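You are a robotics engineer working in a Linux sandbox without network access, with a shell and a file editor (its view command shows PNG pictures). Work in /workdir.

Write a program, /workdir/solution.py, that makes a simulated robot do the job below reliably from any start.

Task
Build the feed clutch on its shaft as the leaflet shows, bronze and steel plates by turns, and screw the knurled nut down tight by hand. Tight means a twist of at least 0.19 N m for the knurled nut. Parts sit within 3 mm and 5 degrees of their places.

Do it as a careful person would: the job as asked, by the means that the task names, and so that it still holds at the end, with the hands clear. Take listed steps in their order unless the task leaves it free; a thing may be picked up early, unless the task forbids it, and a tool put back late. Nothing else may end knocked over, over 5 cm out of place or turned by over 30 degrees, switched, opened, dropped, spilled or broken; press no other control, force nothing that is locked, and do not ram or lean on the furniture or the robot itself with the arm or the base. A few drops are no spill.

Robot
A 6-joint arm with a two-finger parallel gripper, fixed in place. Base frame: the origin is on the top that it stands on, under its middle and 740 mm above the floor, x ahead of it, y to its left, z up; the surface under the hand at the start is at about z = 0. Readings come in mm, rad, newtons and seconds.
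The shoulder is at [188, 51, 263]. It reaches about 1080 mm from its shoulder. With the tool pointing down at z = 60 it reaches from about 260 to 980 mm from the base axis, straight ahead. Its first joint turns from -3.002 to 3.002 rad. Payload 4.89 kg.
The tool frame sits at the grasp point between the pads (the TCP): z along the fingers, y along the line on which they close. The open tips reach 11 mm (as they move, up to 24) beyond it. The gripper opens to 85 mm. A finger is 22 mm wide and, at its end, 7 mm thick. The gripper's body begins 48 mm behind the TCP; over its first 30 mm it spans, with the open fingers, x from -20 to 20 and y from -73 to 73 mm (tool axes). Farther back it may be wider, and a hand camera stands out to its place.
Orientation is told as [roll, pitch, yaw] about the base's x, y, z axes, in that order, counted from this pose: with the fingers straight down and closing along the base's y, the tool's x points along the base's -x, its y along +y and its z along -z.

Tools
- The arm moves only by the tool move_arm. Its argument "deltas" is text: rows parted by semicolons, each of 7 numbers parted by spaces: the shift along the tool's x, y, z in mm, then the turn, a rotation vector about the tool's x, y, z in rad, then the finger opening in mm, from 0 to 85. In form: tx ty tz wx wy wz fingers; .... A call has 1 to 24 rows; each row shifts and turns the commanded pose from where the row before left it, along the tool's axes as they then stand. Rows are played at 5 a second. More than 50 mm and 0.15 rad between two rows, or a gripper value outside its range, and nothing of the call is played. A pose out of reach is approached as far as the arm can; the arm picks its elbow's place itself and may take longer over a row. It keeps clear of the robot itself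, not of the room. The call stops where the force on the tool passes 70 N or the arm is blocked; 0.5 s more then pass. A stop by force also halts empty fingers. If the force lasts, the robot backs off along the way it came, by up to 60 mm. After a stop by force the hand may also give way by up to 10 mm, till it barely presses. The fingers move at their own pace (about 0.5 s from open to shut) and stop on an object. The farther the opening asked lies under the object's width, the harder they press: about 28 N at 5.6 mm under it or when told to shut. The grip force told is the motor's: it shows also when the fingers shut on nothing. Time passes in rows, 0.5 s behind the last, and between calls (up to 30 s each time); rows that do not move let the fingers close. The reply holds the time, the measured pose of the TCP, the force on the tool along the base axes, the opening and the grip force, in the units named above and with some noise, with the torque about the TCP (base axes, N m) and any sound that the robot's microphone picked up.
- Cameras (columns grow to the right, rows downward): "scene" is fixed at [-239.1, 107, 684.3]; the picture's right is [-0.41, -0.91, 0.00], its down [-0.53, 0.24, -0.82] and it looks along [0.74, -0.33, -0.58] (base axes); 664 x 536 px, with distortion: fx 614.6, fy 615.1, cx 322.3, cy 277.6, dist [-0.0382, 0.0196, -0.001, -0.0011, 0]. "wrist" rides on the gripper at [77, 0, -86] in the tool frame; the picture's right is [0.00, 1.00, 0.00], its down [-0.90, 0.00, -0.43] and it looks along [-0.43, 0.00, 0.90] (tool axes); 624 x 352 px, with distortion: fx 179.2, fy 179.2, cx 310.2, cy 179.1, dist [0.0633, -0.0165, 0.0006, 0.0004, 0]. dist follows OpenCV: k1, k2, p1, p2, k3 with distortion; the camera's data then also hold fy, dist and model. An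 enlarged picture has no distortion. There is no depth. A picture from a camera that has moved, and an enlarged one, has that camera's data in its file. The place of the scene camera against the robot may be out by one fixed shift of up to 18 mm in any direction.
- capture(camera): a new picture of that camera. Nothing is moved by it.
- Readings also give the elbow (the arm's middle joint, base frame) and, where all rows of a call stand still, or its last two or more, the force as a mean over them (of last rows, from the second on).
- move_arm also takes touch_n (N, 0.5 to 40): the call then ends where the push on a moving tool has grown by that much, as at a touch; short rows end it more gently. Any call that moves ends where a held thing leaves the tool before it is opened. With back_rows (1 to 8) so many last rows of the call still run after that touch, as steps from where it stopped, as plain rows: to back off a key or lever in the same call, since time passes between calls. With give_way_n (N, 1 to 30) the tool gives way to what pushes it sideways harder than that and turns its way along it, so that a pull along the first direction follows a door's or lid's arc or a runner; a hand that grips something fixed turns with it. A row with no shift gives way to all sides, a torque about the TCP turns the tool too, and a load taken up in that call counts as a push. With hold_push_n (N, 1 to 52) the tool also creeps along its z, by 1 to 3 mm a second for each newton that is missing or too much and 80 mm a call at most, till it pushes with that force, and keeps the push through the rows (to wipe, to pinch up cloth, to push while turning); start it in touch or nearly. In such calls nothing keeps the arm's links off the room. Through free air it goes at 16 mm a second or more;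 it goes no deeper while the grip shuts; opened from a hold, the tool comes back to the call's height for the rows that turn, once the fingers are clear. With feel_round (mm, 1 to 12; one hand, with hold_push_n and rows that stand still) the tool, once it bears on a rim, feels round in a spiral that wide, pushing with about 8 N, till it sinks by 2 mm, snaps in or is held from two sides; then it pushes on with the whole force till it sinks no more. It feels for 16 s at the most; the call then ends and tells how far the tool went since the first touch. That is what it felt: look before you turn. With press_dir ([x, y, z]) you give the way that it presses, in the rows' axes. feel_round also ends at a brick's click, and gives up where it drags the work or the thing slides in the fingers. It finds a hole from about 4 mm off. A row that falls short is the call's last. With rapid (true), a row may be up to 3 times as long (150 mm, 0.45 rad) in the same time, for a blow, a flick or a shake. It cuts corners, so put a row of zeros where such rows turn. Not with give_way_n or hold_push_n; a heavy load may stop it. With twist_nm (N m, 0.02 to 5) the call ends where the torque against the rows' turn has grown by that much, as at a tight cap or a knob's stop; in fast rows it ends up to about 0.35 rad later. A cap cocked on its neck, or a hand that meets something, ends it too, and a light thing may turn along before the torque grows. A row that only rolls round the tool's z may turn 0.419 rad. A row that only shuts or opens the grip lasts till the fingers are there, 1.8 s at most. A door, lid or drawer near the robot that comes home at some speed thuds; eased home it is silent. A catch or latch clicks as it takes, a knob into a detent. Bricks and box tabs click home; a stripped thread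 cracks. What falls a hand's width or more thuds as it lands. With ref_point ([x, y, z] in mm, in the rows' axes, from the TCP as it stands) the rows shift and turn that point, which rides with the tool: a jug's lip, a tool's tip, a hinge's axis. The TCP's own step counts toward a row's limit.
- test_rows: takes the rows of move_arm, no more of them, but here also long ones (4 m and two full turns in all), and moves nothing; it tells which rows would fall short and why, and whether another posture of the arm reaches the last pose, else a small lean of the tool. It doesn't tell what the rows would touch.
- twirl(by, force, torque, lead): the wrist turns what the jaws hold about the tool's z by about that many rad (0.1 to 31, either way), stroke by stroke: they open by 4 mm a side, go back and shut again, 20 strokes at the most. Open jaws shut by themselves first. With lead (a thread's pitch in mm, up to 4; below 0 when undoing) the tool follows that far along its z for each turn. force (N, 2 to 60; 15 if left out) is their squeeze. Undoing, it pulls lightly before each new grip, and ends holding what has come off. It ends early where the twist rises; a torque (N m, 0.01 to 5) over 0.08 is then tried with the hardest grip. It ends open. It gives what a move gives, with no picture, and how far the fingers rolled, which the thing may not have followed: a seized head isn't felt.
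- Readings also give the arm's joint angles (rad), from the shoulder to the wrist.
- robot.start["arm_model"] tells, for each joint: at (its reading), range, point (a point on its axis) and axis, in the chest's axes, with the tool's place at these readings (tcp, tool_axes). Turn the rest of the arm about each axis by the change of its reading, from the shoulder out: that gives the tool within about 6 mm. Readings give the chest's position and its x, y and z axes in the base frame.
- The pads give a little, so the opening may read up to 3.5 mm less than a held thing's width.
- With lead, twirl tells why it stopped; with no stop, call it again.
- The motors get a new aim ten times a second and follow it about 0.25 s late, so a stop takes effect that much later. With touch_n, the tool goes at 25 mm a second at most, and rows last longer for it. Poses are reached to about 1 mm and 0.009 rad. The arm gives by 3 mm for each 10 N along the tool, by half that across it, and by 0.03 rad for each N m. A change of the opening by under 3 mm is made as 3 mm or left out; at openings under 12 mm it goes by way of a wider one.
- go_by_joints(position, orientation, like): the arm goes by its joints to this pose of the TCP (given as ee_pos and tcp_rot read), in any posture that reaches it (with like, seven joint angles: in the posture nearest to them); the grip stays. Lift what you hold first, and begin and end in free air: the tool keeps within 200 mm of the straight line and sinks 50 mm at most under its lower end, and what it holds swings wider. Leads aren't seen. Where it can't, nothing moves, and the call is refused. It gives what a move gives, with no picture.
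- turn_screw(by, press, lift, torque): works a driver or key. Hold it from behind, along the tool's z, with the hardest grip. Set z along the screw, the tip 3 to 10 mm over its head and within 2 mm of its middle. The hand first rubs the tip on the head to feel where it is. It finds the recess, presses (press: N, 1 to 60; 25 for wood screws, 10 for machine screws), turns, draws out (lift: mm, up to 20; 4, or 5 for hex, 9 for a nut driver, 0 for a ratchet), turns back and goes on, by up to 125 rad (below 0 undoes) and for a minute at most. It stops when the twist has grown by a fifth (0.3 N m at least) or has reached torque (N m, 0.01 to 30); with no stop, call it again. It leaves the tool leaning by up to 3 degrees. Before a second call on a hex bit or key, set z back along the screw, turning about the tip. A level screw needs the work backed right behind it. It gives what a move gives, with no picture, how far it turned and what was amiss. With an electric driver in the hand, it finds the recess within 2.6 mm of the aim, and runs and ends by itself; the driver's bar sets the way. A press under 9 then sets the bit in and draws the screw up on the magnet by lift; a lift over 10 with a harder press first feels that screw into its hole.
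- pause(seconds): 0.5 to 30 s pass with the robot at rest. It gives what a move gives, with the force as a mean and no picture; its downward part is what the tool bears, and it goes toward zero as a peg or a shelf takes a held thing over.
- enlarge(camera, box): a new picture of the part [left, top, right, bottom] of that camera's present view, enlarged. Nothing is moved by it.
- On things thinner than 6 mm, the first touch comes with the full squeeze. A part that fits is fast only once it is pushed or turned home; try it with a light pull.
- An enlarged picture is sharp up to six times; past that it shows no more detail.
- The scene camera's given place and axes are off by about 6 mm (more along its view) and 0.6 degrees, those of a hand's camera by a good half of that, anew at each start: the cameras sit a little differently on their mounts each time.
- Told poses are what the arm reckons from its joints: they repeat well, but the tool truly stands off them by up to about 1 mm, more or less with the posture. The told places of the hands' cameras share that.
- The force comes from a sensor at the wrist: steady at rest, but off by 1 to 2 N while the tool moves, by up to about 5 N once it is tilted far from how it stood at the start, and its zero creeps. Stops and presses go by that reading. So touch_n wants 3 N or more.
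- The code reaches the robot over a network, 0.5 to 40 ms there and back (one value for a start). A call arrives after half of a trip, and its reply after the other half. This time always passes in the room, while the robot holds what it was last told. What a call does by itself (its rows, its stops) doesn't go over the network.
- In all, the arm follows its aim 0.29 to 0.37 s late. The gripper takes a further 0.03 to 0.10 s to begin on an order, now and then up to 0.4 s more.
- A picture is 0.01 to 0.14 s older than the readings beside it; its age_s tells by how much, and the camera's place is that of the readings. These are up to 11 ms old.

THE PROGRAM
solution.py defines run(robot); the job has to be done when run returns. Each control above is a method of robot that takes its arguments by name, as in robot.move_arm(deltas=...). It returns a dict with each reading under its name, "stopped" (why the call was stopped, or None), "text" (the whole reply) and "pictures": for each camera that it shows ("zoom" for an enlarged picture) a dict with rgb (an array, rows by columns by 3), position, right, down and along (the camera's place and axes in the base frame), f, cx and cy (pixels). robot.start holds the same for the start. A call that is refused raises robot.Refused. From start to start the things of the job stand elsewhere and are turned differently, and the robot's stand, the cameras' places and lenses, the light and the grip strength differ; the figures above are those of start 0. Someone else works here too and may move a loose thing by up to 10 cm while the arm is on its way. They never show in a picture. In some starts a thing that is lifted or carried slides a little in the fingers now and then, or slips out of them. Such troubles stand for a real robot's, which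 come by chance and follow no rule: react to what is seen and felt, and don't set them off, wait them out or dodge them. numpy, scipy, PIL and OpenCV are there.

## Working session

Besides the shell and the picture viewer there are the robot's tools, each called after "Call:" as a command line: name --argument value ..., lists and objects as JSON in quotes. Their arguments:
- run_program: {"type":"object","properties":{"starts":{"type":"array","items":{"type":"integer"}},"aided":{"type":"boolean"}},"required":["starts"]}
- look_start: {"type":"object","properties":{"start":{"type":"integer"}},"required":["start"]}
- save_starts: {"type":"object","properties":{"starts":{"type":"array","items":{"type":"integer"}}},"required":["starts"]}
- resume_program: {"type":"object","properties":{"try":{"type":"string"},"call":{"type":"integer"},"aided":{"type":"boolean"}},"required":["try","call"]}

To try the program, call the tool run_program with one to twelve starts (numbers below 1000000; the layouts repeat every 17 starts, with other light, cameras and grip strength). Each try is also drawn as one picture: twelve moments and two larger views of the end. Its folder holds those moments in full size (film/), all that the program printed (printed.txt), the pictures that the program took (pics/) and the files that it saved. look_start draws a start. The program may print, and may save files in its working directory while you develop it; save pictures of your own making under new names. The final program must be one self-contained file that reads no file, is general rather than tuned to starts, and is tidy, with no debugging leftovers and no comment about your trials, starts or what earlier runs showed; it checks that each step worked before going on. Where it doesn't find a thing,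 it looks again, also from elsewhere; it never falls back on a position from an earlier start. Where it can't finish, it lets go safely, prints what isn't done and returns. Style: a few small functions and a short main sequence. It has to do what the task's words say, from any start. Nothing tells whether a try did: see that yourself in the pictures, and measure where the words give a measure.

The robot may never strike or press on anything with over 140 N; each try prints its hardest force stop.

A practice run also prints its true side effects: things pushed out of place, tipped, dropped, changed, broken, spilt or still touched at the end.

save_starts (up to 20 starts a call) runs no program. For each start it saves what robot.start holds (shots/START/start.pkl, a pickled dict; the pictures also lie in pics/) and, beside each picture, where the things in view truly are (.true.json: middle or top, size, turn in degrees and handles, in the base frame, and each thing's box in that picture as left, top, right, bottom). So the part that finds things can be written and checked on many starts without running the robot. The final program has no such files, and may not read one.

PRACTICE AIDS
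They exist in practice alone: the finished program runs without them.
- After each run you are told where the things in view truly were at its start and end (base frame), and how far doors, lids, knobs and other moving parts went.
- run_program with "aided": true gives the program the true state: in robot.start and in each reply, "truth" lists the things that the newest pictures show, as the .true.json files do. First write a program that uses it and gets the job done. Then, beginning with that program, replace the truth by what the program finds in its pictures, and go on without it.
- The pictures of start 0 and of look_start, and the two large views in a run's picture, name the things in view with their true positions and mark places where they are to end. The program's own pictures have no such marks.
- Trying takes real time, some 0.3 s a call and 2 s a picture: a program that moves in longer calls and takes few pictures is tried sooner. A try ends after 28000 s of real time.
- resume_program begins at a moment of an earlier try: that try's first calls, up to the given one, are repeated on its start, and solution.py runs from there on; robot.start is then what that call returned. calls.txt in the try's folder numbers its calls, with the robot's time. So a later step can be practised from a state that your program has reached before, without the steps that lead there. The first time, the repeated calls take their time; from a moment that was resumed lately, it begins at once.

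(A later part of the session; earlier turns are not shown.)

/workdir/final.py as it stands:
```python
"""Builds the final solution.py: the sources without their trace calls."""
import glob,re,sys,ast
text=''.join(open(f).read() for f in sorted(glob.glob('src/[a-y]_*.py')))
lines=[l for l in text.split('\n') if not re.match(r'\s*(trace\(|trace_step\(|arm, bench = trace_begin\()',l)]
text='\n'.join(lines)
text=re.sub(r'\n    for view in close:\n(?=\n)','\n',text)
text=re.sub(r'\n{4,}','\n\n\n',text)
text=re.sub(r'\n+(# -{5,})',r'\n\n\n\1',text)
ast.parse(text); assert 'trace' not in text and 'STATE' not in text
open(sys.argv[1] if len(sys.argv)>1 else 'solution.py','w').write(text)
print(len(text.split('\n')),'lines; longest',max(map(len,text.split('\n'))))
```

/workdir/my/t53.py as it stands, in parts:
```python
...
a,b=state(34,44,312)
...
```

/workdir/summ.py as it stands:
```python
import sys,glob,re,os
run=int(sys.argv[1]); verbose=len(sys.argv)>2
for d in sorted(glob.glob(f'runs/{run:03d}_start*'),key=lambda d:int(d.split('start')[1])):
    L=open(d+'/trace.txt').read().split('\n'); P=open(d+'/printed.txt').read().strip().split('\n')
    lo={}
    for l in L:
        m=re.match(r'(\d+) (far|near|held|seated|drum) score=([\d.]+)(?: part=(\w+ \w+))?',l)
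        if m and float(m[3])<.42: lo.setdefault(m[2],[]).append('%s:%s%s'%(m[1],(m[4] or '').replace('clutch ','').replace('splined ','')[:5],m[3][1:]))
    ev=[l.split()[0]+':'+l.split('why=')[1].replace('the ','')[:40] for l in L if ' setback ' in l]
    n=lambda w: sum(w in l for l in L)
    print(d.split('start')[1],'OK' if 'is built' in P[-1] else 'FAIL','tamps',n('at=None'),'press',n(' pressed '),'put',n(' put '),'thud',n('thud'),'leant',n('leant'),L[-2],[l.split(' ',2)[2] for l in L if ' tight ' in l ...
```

Call:
run_program --starts '[85,86,87,88,90,91,92,93,94,95,96,97]'

```text
start 85: the program ran to its end; ended at 738 s after 396 calls; force stops 0; side effects: none; picture: runs/066_start85/film.png
truly, at the start (base frame, mm): thrust ring middle [864.0, -394.0, 26.0], turned 175.0 degrees; clutch drum middle [945.0, -409.0, 24.0], turned -70.0 degrees; splined hub middle [637.0, -376.0, 35.0], turned -137.0 degrees; lugged bronze plate middle [879.0, -214.0, 26.0], turned 159.0 degrees; splined steel plate middle [399.0, -184.0, 26.0], turned -158.0 degrees; lugged bronze plate middle [787.0, -207.0, 26.0], turned 167.0 degrees; splined steel plate middle [307.0, -192.0, 26.0], turned -124.0 degrees; lugged bronze plate middle [696.0, -199.0, 26.0], turned 175.0 degrees; splined steel plate middle [216.0, -201.0, 26.0], turned -90.0 degrees; lugged bronze plate middle [872.0, -304.0, 26.0], turned -177.0 degrees; splined steel plate middle [407.0, -274.0, 26.0], turned -56.0 degrees; lugged bronze plate middle [780.0, -296.0, 26.0], turned -169.0 degrees; pressure plate middle [274.0, -360.0, 21.0], turned -145.0 degrees; clutch spring middle [111.0, -335.0, 12.0], turned -101.0 degrees; spring collar middle [415.0, -363.0, 27.0], turned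 -175.0 degrees; knurled nut middle [299.0, -420.0, 15.0], turned 82.0 degrees
truly, at the end (base frame, mm): clutch drum middle [520.0, -275.0, 62.0], turned -87.0 degrees; lugged bronze plate middle [520.0, -275.0, 79.0], turned -175.0 degrees; lugged bronze plate middle [520.0, -276.0, 66.0], turned -176.0 degrees; lugged bronze plate middle [520.0, -275.0, 54.0], turned -175.0 degrees; lugged bronze plate middle [520.0, -275.0, 73.0], turned -176.0 degrees; lugged bronze plate middle [520.0, -275.0, 60.0], turned -177.0 degrees; pressure plate middle [520.0, -275.0, 87.0], turned -114.0 degrees; clutch spring middle [520.0, -276.0, 105.0], turned -90.0 degrees; spring collar middle [520.0, -276.0, 119.0], turned -158.0 degrees; knurled nut middle [520.0, -275.0, 130.0], turned 114.0 degrees; parts board middle [315.0, -277.0, 14.0], turned -175.0 degrees; leaflet middle [448.0, -563.0, 133.0], turned -179.0 degrees; parts board middle [780.0, -291.0, 14.0], turned 175.0 degrees
The clutch is built and its nut is tight.

start 86: the program ran to its end; ended at 817 s after 469 calls; force stops 0; side effects: none; picture: runs/066_start86/film.png
truly, at the start (base frame, mm): thrust ring middle [863.0, -459.0, 26.0], turned 172.0 degrees; clutch drum middle [699.0, -448.0, 38.0], turned -30.0 degrees; splined hub middle [989.0, -435.0, 21.0], turned -84.0 degrees; lugged bronze plate middle [888.0, -281.0, 26.0], turned 156.0 degrees; splined steel plate middle [391.0, -152.0, 26.0], turned -166.0 degrees; lugged bronze plate middle [797.0, -268.0, 26.0], turned 164.0 degrees; splined steel plate middle [299.0, -148.0, 26.0], turned -132.0 degrees; lugged bronze plate middle [706.0, -255.0, 26.0], turned 172.0 degrees; splined steel plate middle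 [207.0, -143.0, 26.0], turned -98.0 degrees; lugged bronze plate middle [875.0, -370.0, 26.0], turned 180.0 degrees; splined steel plate middle [387.0, -242.0, 26.0], turned -64.0 degrees; lugged bronze plate middle [784.0, -357.0, 26.0], turned -172.0 degrees; pressure plate middle [298.0, -291.0, 21.0], turned -52.0 degrees; clutch spring middle [178.0, -314.0, 26.0], turned -116.0 degrees; spring collar middle [382.0, -332.0, 27.0], turned 177.0 degrees; knurled nut middle [271.0, -376.0, 14.0], turned -99.0 degrees
truly, at the end (base frame, mm): clutch drum middle [570.0, -325.0, 62.0], turned 4.0 degrees; lugged bronze plate middle [570.0, -325.0, 79.0], turned 93.0 degrees; lugged bronze plate middle [570.0, -325.0, 67.0], turned -176.0 degrees; lugged bronze plate middle [570.0, -325.0, 54.0], turned -178.0 degrees; lugged bronze plate middle [570.0, -325.0, 73.0], turned -177.0 degrees; lugged bronze plate middle [570.0, -325.0, 60.0], turned -179.0 degrees; pressure plate middle [570.0, -325.0, 87.0], turned 3.0 degrees; clutch spring middle [569.0, -325.0, 105.0], turned -66.0 degrees; spring collar middle [570.0, -325.0, 119.0], turned -166.0 degrees; knurled nut middle [570.0, -325.0, 130.0], turned -54.0 degrees; parts board middle [785.0, -352.0, 14.0], turned 172.0 degrees; leaflet middle [586.0, -628.0, 133.0], turned -179.0 degrees; parts board middle [295.0, -232.0, 14.0], turned 177.0 degrees
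Setback: the bronze plate slipped out of the fingers.
Setback: the bronze plate slipped out of the fingers.
Setback: the pressure plate slipped out of the fingers.
The clutch is built and its nut is tight.

start 87: the program ran to its end; ended at 736 s after 407 calls; force stops 0; side effects: none; picture: runs/066_start87/film.png
truly, at the start (base frame, mm): thrust ring middle [939.0, -321.0, 26.0], turned -159.0 degrees; clutch drum middle [948.0, -397.0, 24.0], turned 99.0 degrees; splined hub middle [706.0, -353.0, 35.0], turned 66.0 degrees; lugged bronze plate middle [875.0, -153.0, 26.0], turned -175.0 degrees; splined steel plate middle [444.0, -150.0, 26.0], turned -160.0 degrees; lugged bronze plate middle [789.0, -185.0, 26.0], turned -167.0 degrees; splined steel plate middle [353.0, -154.0, 26.0], turned -126.0 degrees; lugged bronze plate middle [703.0, -218.0, 26.0], turned -159.0 degrees; splined steel plate middle [261.0, -158.0, 26.0], turned -92.0 degrees; lugged bronze plate middle [907.0, -237.0, 26.0], turned -151.0 degrees; splined steel plate middle [448.0, -240.0, 26.0], turned -58.0 degrees; lugged bronze plate middle [821.0, -270.0, 26.0], turned -143.0 degrees; pressure plate middle [333.0, -243.0, 21.0], turned -47.0 degrees; clutch spring middle [235.0, -320.0, 26.0], turned 93.0 degrees; spring collar middle [452.0, -330.0, 27.0], turned -177.0 degrees; knurled nut middle [306.0, -528.0, 7.0], turned 126.0 degrees
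truly, at the end (base frame, mm): clutch drum middle [570.0, -325.0, 62.0], turned 89.0 degrees; lugged bronze plate middle [570.0, -326.0, 79.0], turned 179.0 degrees; lugged bronze plate middle [570.0, -325.0, 66.0], turned 179.0 degrees; lugged bronze plate middle [570.0, -325.0, 54.0], turned 178.0 degrees; lugged bronze plate middle [571.0, -325.0, 73.0], turned 179.0 degrees; lugged bronze plate middle [570.0, -326.0, 60.0], turned 180.0 degrees; pressure plate middle [570.0, -325.0, 87.0], turned -1.0 degrees; clutch spring middle [570.0, -325.0, 105.0], turned 122.0 degrees; spring collar middle [570.0, -326.0, 119.0], turned -159.0 degrees; knurled nut middle [570.0, -325.0, 130.0], turned 156.0 degrees; leaflet middle [626.0, -571.0, 133.0], turned 180.0 degrees; parts board middle [356.0, -239.0, 14.0], turned -177.0 degrees; parts board middle [819.0, -265.0, 14.0], turned -159.0 degrees
Setback: the clutch spring has moved.
The clutch is built and its nut is tight.

start 88: the program ran to its end; ended at 774 s after 449 calls; force stops 0; side effects: none; picture: runs/066_start88/film.png
truly, at the start (base frame, mm): thrust ring middle [952.0, -342.0, 26.0], turned -164.0 degrees; clutch drum middle [716.0, -358.0, 38.0], turned 22.0 degrees; splined hub middle [863.0, -525.0, 21.0], turned 64.0 degrees; lugged bronze plate middle [901.0, -170.0, 26.0], turned -180.0 degrees; splined steel plate middle [474.0, -199.0, 26.0], turned 178.0 degrees; lugged bronze plate middle [813.0, -195.0, 26.0], turned -172.0 degrees; splined steel plate middle [387.0, -168.0, 26.0], turned -148.0 degrees; lugged bronze plate middle [725.0, -221.0, 26.0], turned -164.0 degrees; splined steel plate middle [300.0, -138.0, 26.0], turned -114.0 degrees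; lugged bronze plate middle [926.0, -256.0, 26.0], turned -156.0 degrees; splined steel plate middle [444.0, -284.0, 26.0], turned -80.0 degrees; lugged bronze plate middle [838.0, -282.0, 26.0], turned -148.0 degrees; pressure plate middle [314.0, -248.0, 21.0], turned 80.0 degrees; clutch spring middle [271.0, -319.0, 26.0], turned -127.0 degrees; spring collar middle [415.0, -369.0, 27.0], turned 161.0 degrees; knurled nut middle [359.0, -368.0, 21.0], turned -6.0 degrees
truly, at the end (base frame, mm): clutch drum middle [570.0, -325.0, 62.0], turned 0.0 degrees; lugged bronze plate middle [570.0, -325.0, 79.0], turned -179.0 degrees; lugged bronze plate middle [570.0, -325.0, 66.0], turned 178.0 degrees; lugged bronze plate middle [570.0, -325.0, 54.0], turned -179.0 degrees; lugged bronze plate middle [570.0, -325.0, 73.0], turned 179.0 degrees; lugged bronze plate middle [571.0, -325.0, 60.0], turned 177.0 degrees; pressure plate middle [570.0, -325.0, 87.0], turned 121.0 degrees; clutch spring middle [570.0, -325.0, 105.0], turned -88.0 degrees; spring collar middle [570.0, -325.0, 119.0], turned 128.0 degrees; knurled nut middle [570.0, -325.0, 130.0], turned 23.0 degrees; leaflet middle [535.0, -588.0, 133.0], turned -170.0 degrees; parts board middle [359.0, -249.0, 14.0], turned 161.0 degrees; parts board middle [837.0, -277.0, 14.0], turned -164.0 degrees
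Setback: the spring collar slipped out of the fingers.
The clutch is built and its nut is tight.

start 90: the program ran to its end; ended at 781 s after 425 calls; force stops 0; side effects: none; picture: runs/066_start90/film.png
truly, at the start (base frame, mm): thrust ring middle [862.0, -325.0, 26.0], turned -157.0 degrees; clutch drum middle [658.0, -313.0, 38.0], turned -157.0 degrees; splined hub middle [594.0, -379.0, 21.0], turned -15.0 degrees; lugged bronze plate middle [792.0, -159.0, 26.0], turned -173.0 degrees; splined steel plate middle [308.0, -274.0, 26.0], turned -160.0 degrees; lugged bronze plate middle [707.0, -195.0, 26.0], turned -165.0 degrees; splined steel plate middle [216.0, -279.0, 26.0], turned -126.0 degrees; lugged bronze plate middle [623.0, -230.0, 26.0], turned -157.0 degrees; splined steel plate middle [124.0, -283.0, 26.0], turned -92.0 degrees; lugged bronze plate middle [827.0, -242.0, 26.0], turned -149.0 degrees; splined steel plate middle [312.0, -364.0, 26.0], turned -58.0 degrees; lugged bronze plate middle [742.0, -277.0, 26.0], turned -141.0 degrees; pressure plate middle [175.0, -372.0, 21.0], turned -133.0 degrees; clutch spring middle [230.0, -188.0, 12.0], turned -31.0 degrees; spring collar middle [317.0, -454.0, 27.0], turned -177.0 degrees; knurled nut middle [210.0, -487.0, 21.0], turned -167.0 degrees
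truly, at the end (base frame, mm): clutch drum middle [470.0, -325.0, 62.0], turned -180.0 degrees; lugged bronze plate middle [470.0, -326.0, 73.0], turned -180.0 degrees; lugged bronze plate middle [471.0, -325.0, 60.0], turned 179.0 degrees; lugged bronze plate middle [470.0, -325.0, 54.0], turned 177.0 degrees; splined steel plate middle [470.0, -325.0, 76.0], turned -60.0 degrees; lugged bronze plate middle [471.0, -325.0, 79.0], turned 180.0 degrees; lugged bronze plate middle [471.0, -325.0, 66.0], turned 180.0 degrees; pressure plate middle [470.0, -325.0, 88.0], turned -61.0 degrees; clutch spring middle [470.0, -324.0, 106.0], turned -1.0 degrees; spring collar middle [470.0, -325.0, 120.0], turned -160.0 degrees; knurled nut middle [470.0, -325.0, 130.0], turned -134.0 degrees; leaflet middle [470.0, -614.0, 133.0], turned 180.0 degrees; parts board middle [220.0, -364.0, 14.0], turned -177.0 degrees; parts board middle [740.0, -273.0, 14.0], turned -157.0 degrees
Setback: the bronze plate slipped out of the fingers.
The clutch is built and its nut is tight.

start 91: the program ran to its end; ended at 837 s after 478 calls; force stops 0; side effects: none; picture: runs/066_start91/film.png
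truly, at the start (base frame, mm): thrust ring middle [930.0, -312.0, 26.0], turned -160.0 degrees; clutch drum middle [839.0, -530.0, 24.0], turned 23.0 degrees; splined hub middle [990.0, -279.0, 29.0], turned 24.0 degrees; lugged bronze plate middle [868.0, -143.0, 26.0], turned -176.0 degrees; splined steel plate middle [398.0, -205.0, 26.0], turned -159.0 degrees; lugged bronze plate middle [781.0, -175.0, 26.0], turned -168.0 degrees; splined steel plate middle [306.0, -212.0, 26.0], turned -125.0 degrees; lugged bronze plate middle [695.0, -207.0, 26.0], turned -160.0 degrees; splined steel plate middle [215.0, -219.0, 26.0], turned -91.0 degrees; lugged bronze plate middle [899.0, -228.0, 26.0], turned -152.0 degrees; splined steel plate middle [405.0, -295.0, 26.0], turned -57.0 degrees; lugged bronze plate middle [813.0, -259.0, 26.0], turned -144.0 degrees; pressure plate middle [285.0, -296.0, 21.0], turned -26.0 degrees; clutch spring middle [524.0, -406.0, 12.0], turned -122.0 degrees; spring collar middle [411.0, -385.0, 27.0], turned -176.0 degrees; knurled nut middle [265.0, -446.0, 14.0], turned -144.0 degrees
truly, at the end (base frame, mm): clutch drum middle [570.0, -325.0, 62.0], turned 90.0 degrees; lugged bronze plate middle [571.0, -324.0, 79.0], turned -179.0 degrees; lugged bronze plate middle [570.0, -325.0, 60.0], turned -89.0 degrees; lugged bronze plate middle [571.0, -325.0, 54.0], turned -180.0 degrees; lugged bronze plate middle [570.0, -325.0, 66.0], turned -179.0 degrees; lugged bronze plate middle [570.0, -324.0, 73.0], turned 90.0 degrees; pressure plate middle [570.0, -325.0, 88.0], turned 64.0 degrees; clutch spring middle [570.0, -324.0, 106.0], turned -101.0 degrees; spring collar middle [569.0, -325.0, 120.0], turned -152.0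 degrees; knurled nut middle [570.0, -325.0, 130.0], turned -99.0 degrees; leaflet middle [535.0, -550.0, 133.0], turned 180.0 degrees; parts board middle [811.0, -255.0, 14.0], turned -160.0 degrees; parts board middle [313.0, -297.0, 14.0], turned -176.0 degrees
Setback: the bronze plate slipped out of the fingers.
Setback: the steel plate slipped out of the fingers.
Setback: the steel plate slipped out of the fingers.
Setback: the bronze plate slipped out of the fingers.
The clutch is built and its nut is tight.

start 92: the program ran to its end; ended at 804 s after 430 calls; force stops 0; side effects: none; picture: runs/066_start92/film.png
truly, at the start (base frame, mm): thrust ring middle [964.0, -347.0, 26.0], turned -165.0 degrees; clutch drum middle [602.0, -199.0, 24.0], turned -38.0 degrees; splined hub middle [767.0, -401.0, 35.0], turned -131.0 degrees; lugged bronze plate middle [918.0, -173.0, 26.0], turned 179.0 degrees; splined steel plate middle [391.0, -266.0, 26.0], turned -165.0 degrees; lugged bronze plate middle [829.0, -196.0, 26.0], turned -173.0 degrees; splined steel plate middle [299.0, -263.0, 26.0], turned -131.0 degrees; lugged bronze plate middle [740.0, -220.0, 26.0], turned -165.0 degrees; splined steel plate middle [207.0, -259.0, 26.0], turned -97.0 degrees; lugged bronze plate middle [941.0, -260.0, 26.0], turned -157.0 degrees; splined steel plate middle [387.0, -356.0, 26.0], turned -63.0 degrees; lugged bronze plate middle [852.0, -283.0, 26.0], turned -149.0 degrees; pressure plate middle [286.0, -445.0, 21.0], turned -12.0 degrees; clutch spring middle [426.0, -174.0, 12.0], turned 58.0 degrees; spring collar middle [384.0, -446.0, 27.0], turned 178.0 degrees; knurled nut middle [324.0, -526.0, 7.0], turned 79.0 degrees
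truly, at the end (base frame, mm): clutch drum middle [570.0, -325.0, 62.0], turned -89.0 degrees; lugged bronze plate middle [569.0, -325.0, 79.0], turned -179.0 degrees; lugged bronze plate middle [570.0, -326.0, 66.0], turned -179.0 degrees; lugged bronze plate middle [570.0, -325.0, 54.0], turned -179.0 degrees; lugged bronze plate middle [570.0, -325.0, 73.0], turned -179.0 degrees; lugged bronze plate middle [570.0, -326.0, 60.0], turned -179.0 degrees; pressure plate middle [570.0, -325.0, 87.0], turned 61.0 degrees; clutch spring middle [569.0, -325.0, 105.0], turned 62.0 degrees; spring collar middle [570.0, -326.0, 119.0], turned -160.0 degrees; knurled nut middle [570.0, -325.0, 130.0], turned 114.0 degrees; leaflet middle [694.0, -580.0, 133.0], turned 180.0 degrees; parts board middle [296.0, -348.0, 14.0], turned 178.0 degrees; parts board middle [851.0, -279.0, 14.0], turned -165.0 degrees
Setback: the splined hub slipped out of the fingers.
Setback: the bronze plate slipped out of the fingers.
The clutch is built and its nut is tight.

start 93: the program ran to its end; ended at 716 s after 387 calls; force stops 0; side effects: none; picture: runs/066_start93/film.png
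truly, at the start (base frame, mm): thrust ring middle [931.0, -393.0, 26.0], turned 179.0 degrees; clutch drum middle [1041.0, -286.0, 24.0], turned 24.0 degrees; splined hub middle [629.0, -334.0, 28.0], turned 77.0 degrees; lugged bronze plate middle [934.0, -213.0, 26.0], turned 163.0 degrees; splined steel plate middle [459.0, -127.0, 26.0], turned -160.0 degrees; lugged bronze plate middle [842.0, -211.0, 26.0], turned 171.0 degrees; splined steel plate middle [367.0, -131.0, 26.0], turned -126.0 degrees; lugged bronze plate middle [750.0, -210.0, 26.0], turned 179.0 degrees; splined steel plate middle [275.0, -135.0, 26.0], turned -92.0 degrees; lugged bronze plate middle [932.0, -303.0, 26.0], turned -173.0 degrees; splined steel plate middle [463.0, -217.0, 26.0], turned -58.0 degrees; lugged bronze plate middle [840.0, -301.0, 26.0], turned -165.0 degrees; pressure plate middle [350.0, -272.0, 21.0], turned -161.0 degrees; clutch spring middle [283.0, -366.0, 18.0], turned -112.0 degrees; spring collar middle [467.0, -307.0, 27.0], turned -177.0 degrees; knurled nut middle [374.0, -471.0, 7.0], turned 177.0 degrees
truly, at the end (base frame, mm): clutch drum middle [620.0, -275.0, 62.0], turned 0.0 degrees; lugged bronze plate middle [620.0, -275.0, 79.0], turned 179.0 degrees; lugged bronze plate middle [620.0, -274.0, 66.0], turned -178.0 degrees; lugged bronze plate middle [620.0, -275.0, 54.0], turned 179.0 degrees; splined steel plate middle [620.0, -274.0, 76.0], turned -59.0 degrees; lugged bronze plate middle [620.0, -275.0, 73.0], turned 179.0 degrees; lugged bronze plate middle [620.0, -275.0, 60.0], turned 180.0 degrees; pressure plate middle [620.0, -275.0, 87.0], turned -117.0 degrees; clutch spring middle [619.0, -275.0, 105.0], turned -64.0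 degrees; spring collar middle [620.0, -275.0, 119.0], turned -159.0 degrees; knurled nut middle [620.0, -275.0, 130.0], turned -152.0 degrees; leaflet middle [665.0, -558.0, 133.0], turned 177.0 degrees; parts board middle [840.0, -296.0, 14.0], turned 179.0 degrees; parts board middle [371.0, -216.0, 14.0], turned -177.0 degrees
The clutch is built and its nut is tight.

start 94: the program ran to its end; ended at 650 s after 363 calls; force stops 0; side effects: none; picture: runs/066_start94/film.png
truly, at the start (base frame, mm): thrust ring middle [940.0, -336.0, 26.0], turned -167.0 degrees; clutch drum middle [1039.0, -251.0, 24.0], turned -107.0 degrees; splined hub middle [893.0, -404.0, 28.0], turned 9.0 degrees; lugged bronze plate middle [901.0, -161.0, 26.0], turned 177.0 degrees; splined steel plate middle [492.0, -187.0, 26.0], turned -179.0 degrees; lugged bronze plate middle [811.0, -181.0, 26.0], turned -175.0 degrees; splined steel plate middle [403.0, -163.0, 26.0], turned -145.0 degrees; lugged bronze plate middle [721.0, -201.0, 26.0], turned -167.0 degrees; splined steel plate middle [315.0, -138.0, 26.0], turned -111.0 degrees; lugged bronze plate middle [920.0, -248.0, 26.0], turned -159.0 degrees; splined steel plate middle [468.0, -274.0, 26.0], turned -77.0 degrees; lugged bronze plate middle [831.0, -269.0, 26.0], turned -151.0 degrees; pressure plate middle [342.0, -234.0, 21.0], turned 66.0 degrees; clutch spring middle [226.0, -285.0, 26.0], turned 149.0 degrees; spring collar middle [444.0, -361.0, 27.0], turned 164.0 degrees; knurled nut middle [375.0, -322.0, 21.0], turned 43.0 degrees
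truly, at the end (base frame, mm): clutch drum middle [620.0, -275.0, 62.0], turned -90.0 degrees; lugged bronze plate middle [620.0, -275.0, 79.0], turned 179.0 degrees; lugged bronze plate middle [620.0, -275.0, 66.0], turned 177.0 degrees; lugged bronze plate middle [620.0, -275.0, 54.0], turned -180.0 degrees; lugged bronze plate middle [619.0, -275.0, 73.0], turned 179.0 degrees; lugged bronze plate middle [620.0, -275.0, 60.0], turned 180.0 degrees; pressure plate middle [620.0, -275.0, 87.0], turned 118.0 degrees; clutch spring middle [619.0, -275.0, 105.0], turned -165.0 degrees; spring collar middle [619.0, -275.0, 119.0], turned -173.0 degrees; knurled nut middle [620.0, -275.0, 130.0], turned 61.0 degrees; parts board middle [829.0, -264.0, 14.0], turned -167.0 degrees; leaflet middle [636.0, -580.0, 133.0], turned -180.0 degrees; parts board middle [381.0, -245.0, 14.0], turned 164.0 degrees
The clutch is built and its nut is tight.

start 95: the program ran to its end; ended at 800 s after 456 calls; force stops 0; side effects: none; picture: runs/066_start95/film.png
truly, at the start (base frame, mm): thrust ring middle [894.0, -330.0, 26.0], turned -168.0 degrees; clutch drum middle [711.0, -381.0, 38.0], turned -51.0 degrees; splined hub middle [996.0, -342.0, 21.0], turned -83.0 degrees; lugged bronze plate middle [857.0, -154.0, 26.0], turned 176.0 degrees; splined steel plate middle [463.0, -187.0, 26.0], turned -164.0 degrees; lugged bronze plate middle [767.0, -173.0, 26.0], turned -176.0 degrees; splined steel plate middle [371.0, -185.0, 26.0], turned -130.0 degrees; lugged bronze plate middle [677.0, -192.0, 26.0], turned -168.0 degrees; splined steel plate middle [279.0, -184.0, 26.0], turned -96.0 degrees; lugged bronze plate middle [875.0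, -242.0, 26.0], turned -160.0 degrees; splined steel plate middle [462.0, -277.0, 26.0], turned -62.0 degrees; lugged bronze plate middle [785.0, -261.0, 26.0], turned -152.0 degrees; pressure plate middle [370.0, -275.0, 21.0], turned 179.0 degrees; clutch spring middle [306.0, -311.0, 26.0], turned 129.0 degrees; spring collar middle [461.0, -367.0, 27.0], turned 179.0 degrees; knurled nut middle [343.0, -407.0, 17.0], turned 169.0 degrees
truly, at the end (base frame, mm): clutch drum middle [570.0, -325.0, 62.0], turned -89.0 degrees; lugged bronze plate middle [570.0, -325.0, 79.0], turned 180.0 degrees; lugged bronze plate middle [570.0, -326.0, 66.0], turned -180.0 degrees; lugged bronze plate middle [570.0, -325.0, 54.0], turned -180.0 degrees; lugged bronze plate middle [570.0, -325.0, 73.0], turned 180.0 degrees; lugged bronze plate middle [570.0, -326.0, 60.0], turned -178.0 degrees; pressure plate middle [570.0, -325.0, 88.0], turned -123.0 degrees; clutch spring middle [569.0, -324.0, 106.0], turned 158.0 degrees; spring collar middle [570.0, -325.0, 120.0], turned -162.0 degrees; knurled nut middle [570.0, -325.0, 130.0], turned -150.0 degrees; parts board middle [369.0, -270.0, 14.0], turned 179.0 degrees; leaflet middle [460.0, -610.0, 133.0], turned 179.0 degrees; parts board middle [784.0, -256.0, 14.0], turned -168.0 degrees
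Setback: the splined hub has moved.
The clutch is built and its nut is tight.

start 96: the program ran to its end; ended at 720 s after 391 calls; force stops 0; side effects: none; picture: runs/066_start96/film.png
truly, at the start (base frame, mm): thrust ring middle [896.0, -266.0, 26.0], turned -161.0 degrees; clutch drum middle [681.0, -315.0, 38.0], turned 167.0 degrees; splined hub middle [963.0, -320.0, 21.0], turned -120.0 degrees; lugged bronze plate middle [836.0, -96.0, 26.0], turned -177.0 degrees; splined steel plate middle [377.0, -220.0, 26.0], turned -163.0 degrees; lugged bronze plate middle [749.0, -127.0, 26.0], turned -169.0 degrees; splined steel plate middle [285.0, -220.0, 26.0], turned -129.0 degrees; lugged bronze plate middle [663.0, -157.0, 26.0], turned -161.0 degrees; splined steel plate middle [193.0, -220.0, 26.0], turned -95.0 degrees; lugged bronze plate middle [866.0, -181.0, 26.0], turned -153.0 degrees; splined steel plate middle [377.0, -310.0, 26.0], turned -61.0 degrees; lugged bronze plate middle [779.0, -211.0, 26.0], turned -145.0 degrees; pressure plate middle [285.0, -310.0, 21.0], turned 180.0 degrees; clutch spring middle [259.0, -146.0, 12.0], turned -60.0 degrees; spring collar middle [377.0, -400.0, 27.0], turned 180.0 degrees; knurled nut middle [267.0, -459.0, 7.0], turned 167.0 degrees
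truly, at the end (base frame, mm): clutch drum middle [520.0, -275.0, 62.0], turned 180.0 degrees; lugged bronze plate middle [519.0, -275.0, 79.0], turned 179.0 degrees; lugged bronze plate middle [520.0, -275.0, 66.0], turned 177.0 degrees; lugged bronze plate middle [520.0, -275.0, 54.0], turned 180.0 degrees; lugged bronze plate middle [519.0, -275.0, 73.0], turned 177.0 degrees; lugged bronze plate middle [519.0, -275.0, 60.0], turned 178.0 degrees; pressure plate middle [520.0, -275.0, 88.0], turned -120.0 degrees; clutch spring middle [519.0, -274.0, 106.0], turned -34.0 degrees; spring collar middle [520.0, -275.0, 120.0], turned -149.0 degrees; knurled nut middle [520.0, -275.0, 130.0], turned -144.0 degrees; leaflet middle [527.0, -580.0, 133.0], turned 180.0 degrees; parts board middle [285.0, -305.0, 14.0], turned -180.0 degrees; parts board middle [778.0, -207.0, 14.0], turned -161.0 degrees
The clutch is built and its nut is tight.

start 97: the program ran to its end; ended at 772 s after 419 calls; force stops 0; side effects: none; picture: runs/066_start97/film.png
truly, at the start (base frame, mm): thrust ring middle [955.0, -352.0, 26.0], turned -175.0 degrees; clutch drum middle [613.0, -187.0, 24.0], turned -38.0 degrees; splined hub middle [619.0, -352.0, 21.0], turned -108.0 degrees; lugged bronze plate middle [939.0, -173.0, 26.0], turned 169.0 degrees; splined steel plate middle [387.0, -196.0, 26.0], turned -169.0 degrees; lugged bronze plate middle [848.0, -181.0, 26.0], turned 177.0 degrees; splined steel plate middle [296.0, -186.0, 26.0], turned -135.0 degrees; lugged bronze plate middle [756.0, -190.0, 26.0], turned -175.0 degrees; splined steel plate middle [204.0, -176.0, 26.0], turned -101.0 degrees; lugged bronze plate middle [947.0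, -263.0, 26.0], turned -167.0 degrees; splined steel plate middle [378.0, -285.0, 26.0], turned -67.0 degrees; lugged bronze plate middle [856.0, -271.0, 26.0], turned -159.0 degrees; pressure plate middle [208.0, -329.0, 21.0], turned 90.0 degrees; clutch spring middle [208.0, -407.0, 18.0], turned -92.0 degrees; spring collar middle [368.0, -375.0, 27.0], turned 174.0 degrees; knurled nut middle [307.0, -410.0, 18.0], turned 173.0 degrees
truly, at the end (base frame, mm): clutch drum middle [570.0, -275.0, 62.0], turned -89.0 degrees; lugged bronze plate middle [570.0, -275.0, 79.0], turned -178.0 degrees; lugged bronze plate middle [570.0, -275.0, 66.0], turned -178.0 degrees; lugged bronze plate middle [570.0, -275.0, 54.0], turned -179.0 degrees; lugged bronze plate middle [570.0, -275.0, 73.0], turned -179.0 degrees; lugged bronze plate middle [570.0, -275.0, 60.0], turned -178.0 degrees; pressure plate middle [570.0, -275.0, 87.0], turned -176.0 degrees; clutch spring middle [570.0, -274.0, 106.0], turned -44.0 degrees; spring collar middle [570.0, -275.0, 119.0], turned -166.0 degrees; knurled nut middle [570.0, -275.0, 130.0], turned 180.0 degrees; leaflet middle [502.0, -547.0, 133.0], turned -177.0 degrees; parts board middle [287.0, -270.0, 14.0], turned 174.0 degrees; parts board middle [855.0, -266.0, 14.0], turned -175.0 degrees
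Setback: the clutch drum has moved.
The clutch is built and its nut is tight.
```

```bash
cd /workdir; python3 summ.py 66 2>&1 | cut -c1-330 | head -90
```

```text
85 OK tamps 2 press 0 put 2 thud 0 leant 0 cpu 85 ['twist=0.47 foot=121.44'] [] {'held': '93:drum.41'}
86 OK tamps 0 press 17 put 1 thud 0 leant 0 cpu 101 ['twist=0.20 foot=122.20', 'twist=0.41 foot=122.17'] ['177:bronze plate slipped out of fingers', '263:bronze plate slipped out of fingers', '342:pressure plate slipped out of fingers'] {}
87 OK tamps 0 press 6 put 1 thud 0 leant 0 cpu 83 ['twist=0.36 foot=121.98'] ['329:clutch spring has moved'] {'seated': '107:drum.40', 'near': '329:sprin.00'}
88 OK tamps 2 press 26 put 1 thud 1 leant 0 cpu 75 ['twist=0.39 foot=121.99'] ['370:spring collar slipped out of fingers'] {'drum': '127:.38'}
90 OK tamps 4 press 17 put 1 thud 0 leant 0 cpu 93 ['twist=0.45 foot=122.13'] ['132:bronze plate slipped out of fingers'] {}
91 OK tamps 2 press 15 put 0 thud 2 leant 0 cpu 107 ['twist=0.36 foot=122.11'] ['190:bronze plate slipped out of fingers', '225:steel plate slipped out of fingers', '268:steel plate slipped out of fingers', '315:bronze plate slipped out of fingers'] {}
92 OK tamps 2 press 19 put 0 thud 0 leant 0 cpu 98 ['twist=0.36 foot=122.00'] ['112:splined hub slipped out of fingers', '191:bronze plate slipped out of fingers'] {}
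93 OK tamps 1 press 6 put 1 thud 0 leant 0 cpu 71 ['twist=0.59 foot=121.91'] [] {'drum': '117:.41'}
94 OK tamps 1 press 7 put 0 thud 0 leant 0 cpu 66 ['twist=0.48 foot=122.22'] [] {}
95 OK tamps 1 press 18 put 1 thud 0 leant 0 cpu 115 ['twist=0.42 foot=122.03'] ['115:splined hub has moved'] {'near': '115:hub.02'}
96 OK tamps 0 press 11 put 1 thud 0 leant 0 cpu 72 ['twist=0.36 foot=122.08'] [] {}
97 OK tamps 1 press 11 put 2 thud 0 leant 0 cpu 101 ['twist=0.49 foot=122.04'] ['90:clutch drum has moved'] {'near': '90:drum.26'}
```

```bash
cd /workdir; python3 final.py; python3 -m py_compile solution.py && echo compiled; grep -nE "trace|STATE|RESUME|open\(|pickle|truth|start [0-9]|TODO|debug" solution.py | head; python3 - <<'E'
import ast,re
src=open('/workdir/solution.py').read(); t=ast.parse(src)
defs=[n.name for n in ast.walk(t) if isinstance(n,(ast.FunctionDef,ast.ClassDef))]+[x.id for n in t.body if isinstance(n,ast.Assign) for tt in n.targets for x in ast.walk(tt) if isinstance(x,ast.Name)]
print('unused:',[d for d in set(defs) if len(re.findall(r'\b'+d+r'\b',src))<2])
for f in ast.walk(t):
    if isinstance(f,ast.FunctionDef):
        st={n.id for n in ast.walk(f) if isinstance(n,ast.Name) and isinstance(n.ctx,ast.Store)}|{a.arg for a in f.args.args}
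        ld={n.id for n in ast.walk(f) if isinstance(n,ast.Name) and isinstance(n.ctx,ast.Load)}
        u=st-ld-{'_','self'}
        if u: print(f.name,u)
print(max((f.end_lineno-f.lineno+1,f.name) for f in ast.walk(t) if isinstance(f,ast.FunctionDef)))
E
grep -n "#" solution.py | grep -v -- "-----" | cut -c1-130
```

```text
1753 lines; longest 120
compiled
unused: []
(32, 'refine')
229:    rise: float                      # how much higher the next part sits
230:    width: float                     # between the fingers
231:    grips: tuple                     # (height of the grip on the part, length of finger beyond it), best first
232:    lean: float = 1.0                # degrees that the hand may lean while it sets the part on the shaft
233:    ways: list = range(0, 360, 15)   # directions in which the fingers may close on it
234:    folds: int = 0                   # it looks the same so many times in a turn; 0 if round
235:    reversible: bool = True          # it may go on either way up
236:    tint: tuple = (0.03, 0.03)       # red over green and green over blue, against the grey bench
237:    light: tuple = (-0.3, 9)         # range of its lightness, likewise
238:    plain: float = 0.4               # how plainly it shows on what it lies on, at the least
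903:        self.fallen = set()      # the kinds of part that may lie any way up
904:        self.doubts = []         # places where a part was looked for in vain
905:        self.searches = 0        # how often the bench was searched in vain
906:        self.unchecked = False   # the next part may be on the shaft already
907:        self.tamps = 0           # how often it was found caught there
```

View /workdir/runs/066_start91/film.png

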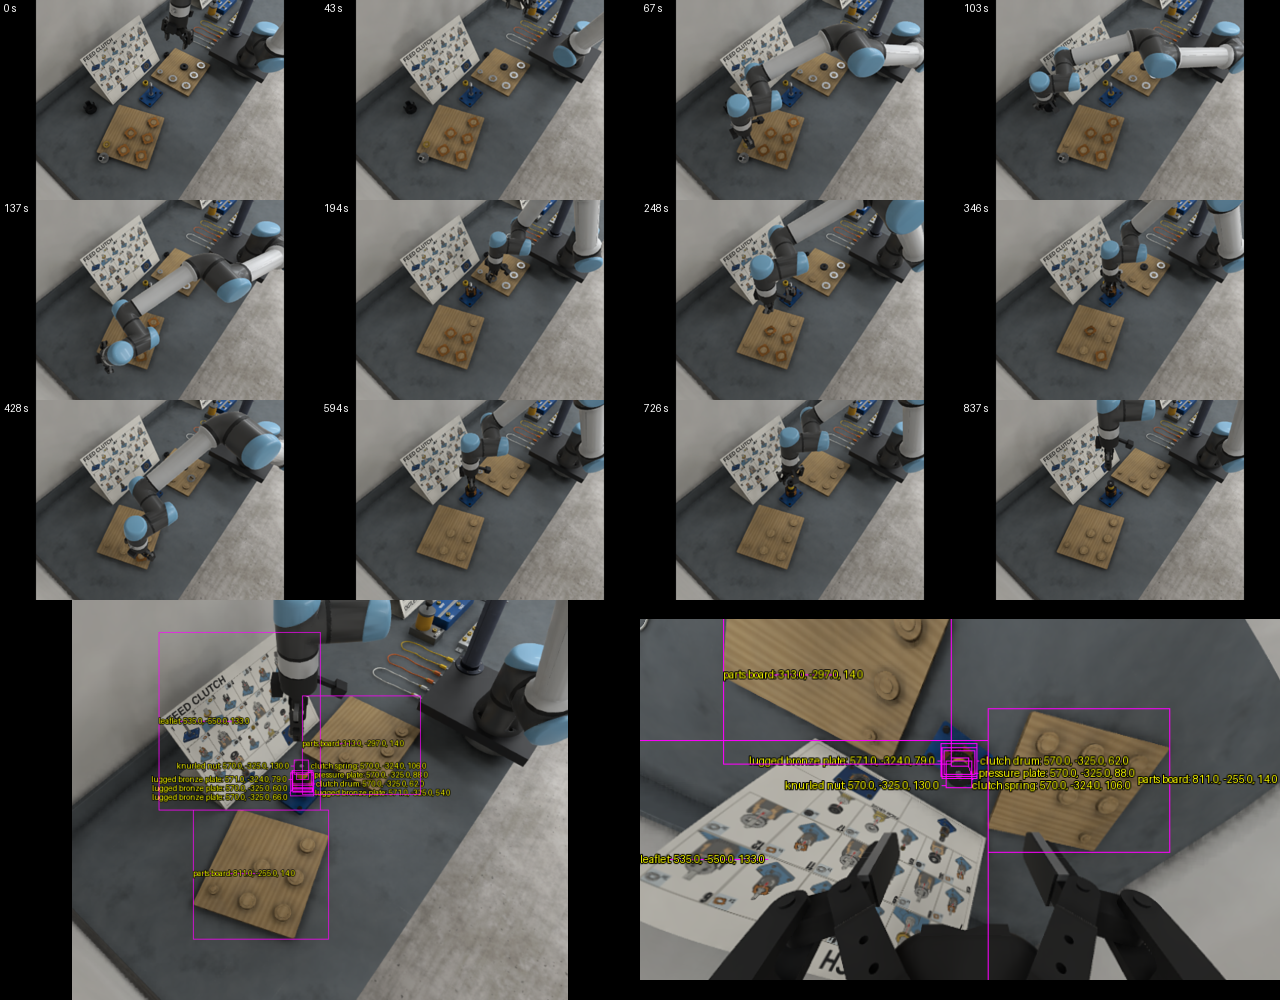

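```bash
cd /workdir; cp solution.py my/final_v3.py; md5sum solution.py
```

```text
9cd01b16ede9e3f4bd01f2bd636760c3  solution.py
```

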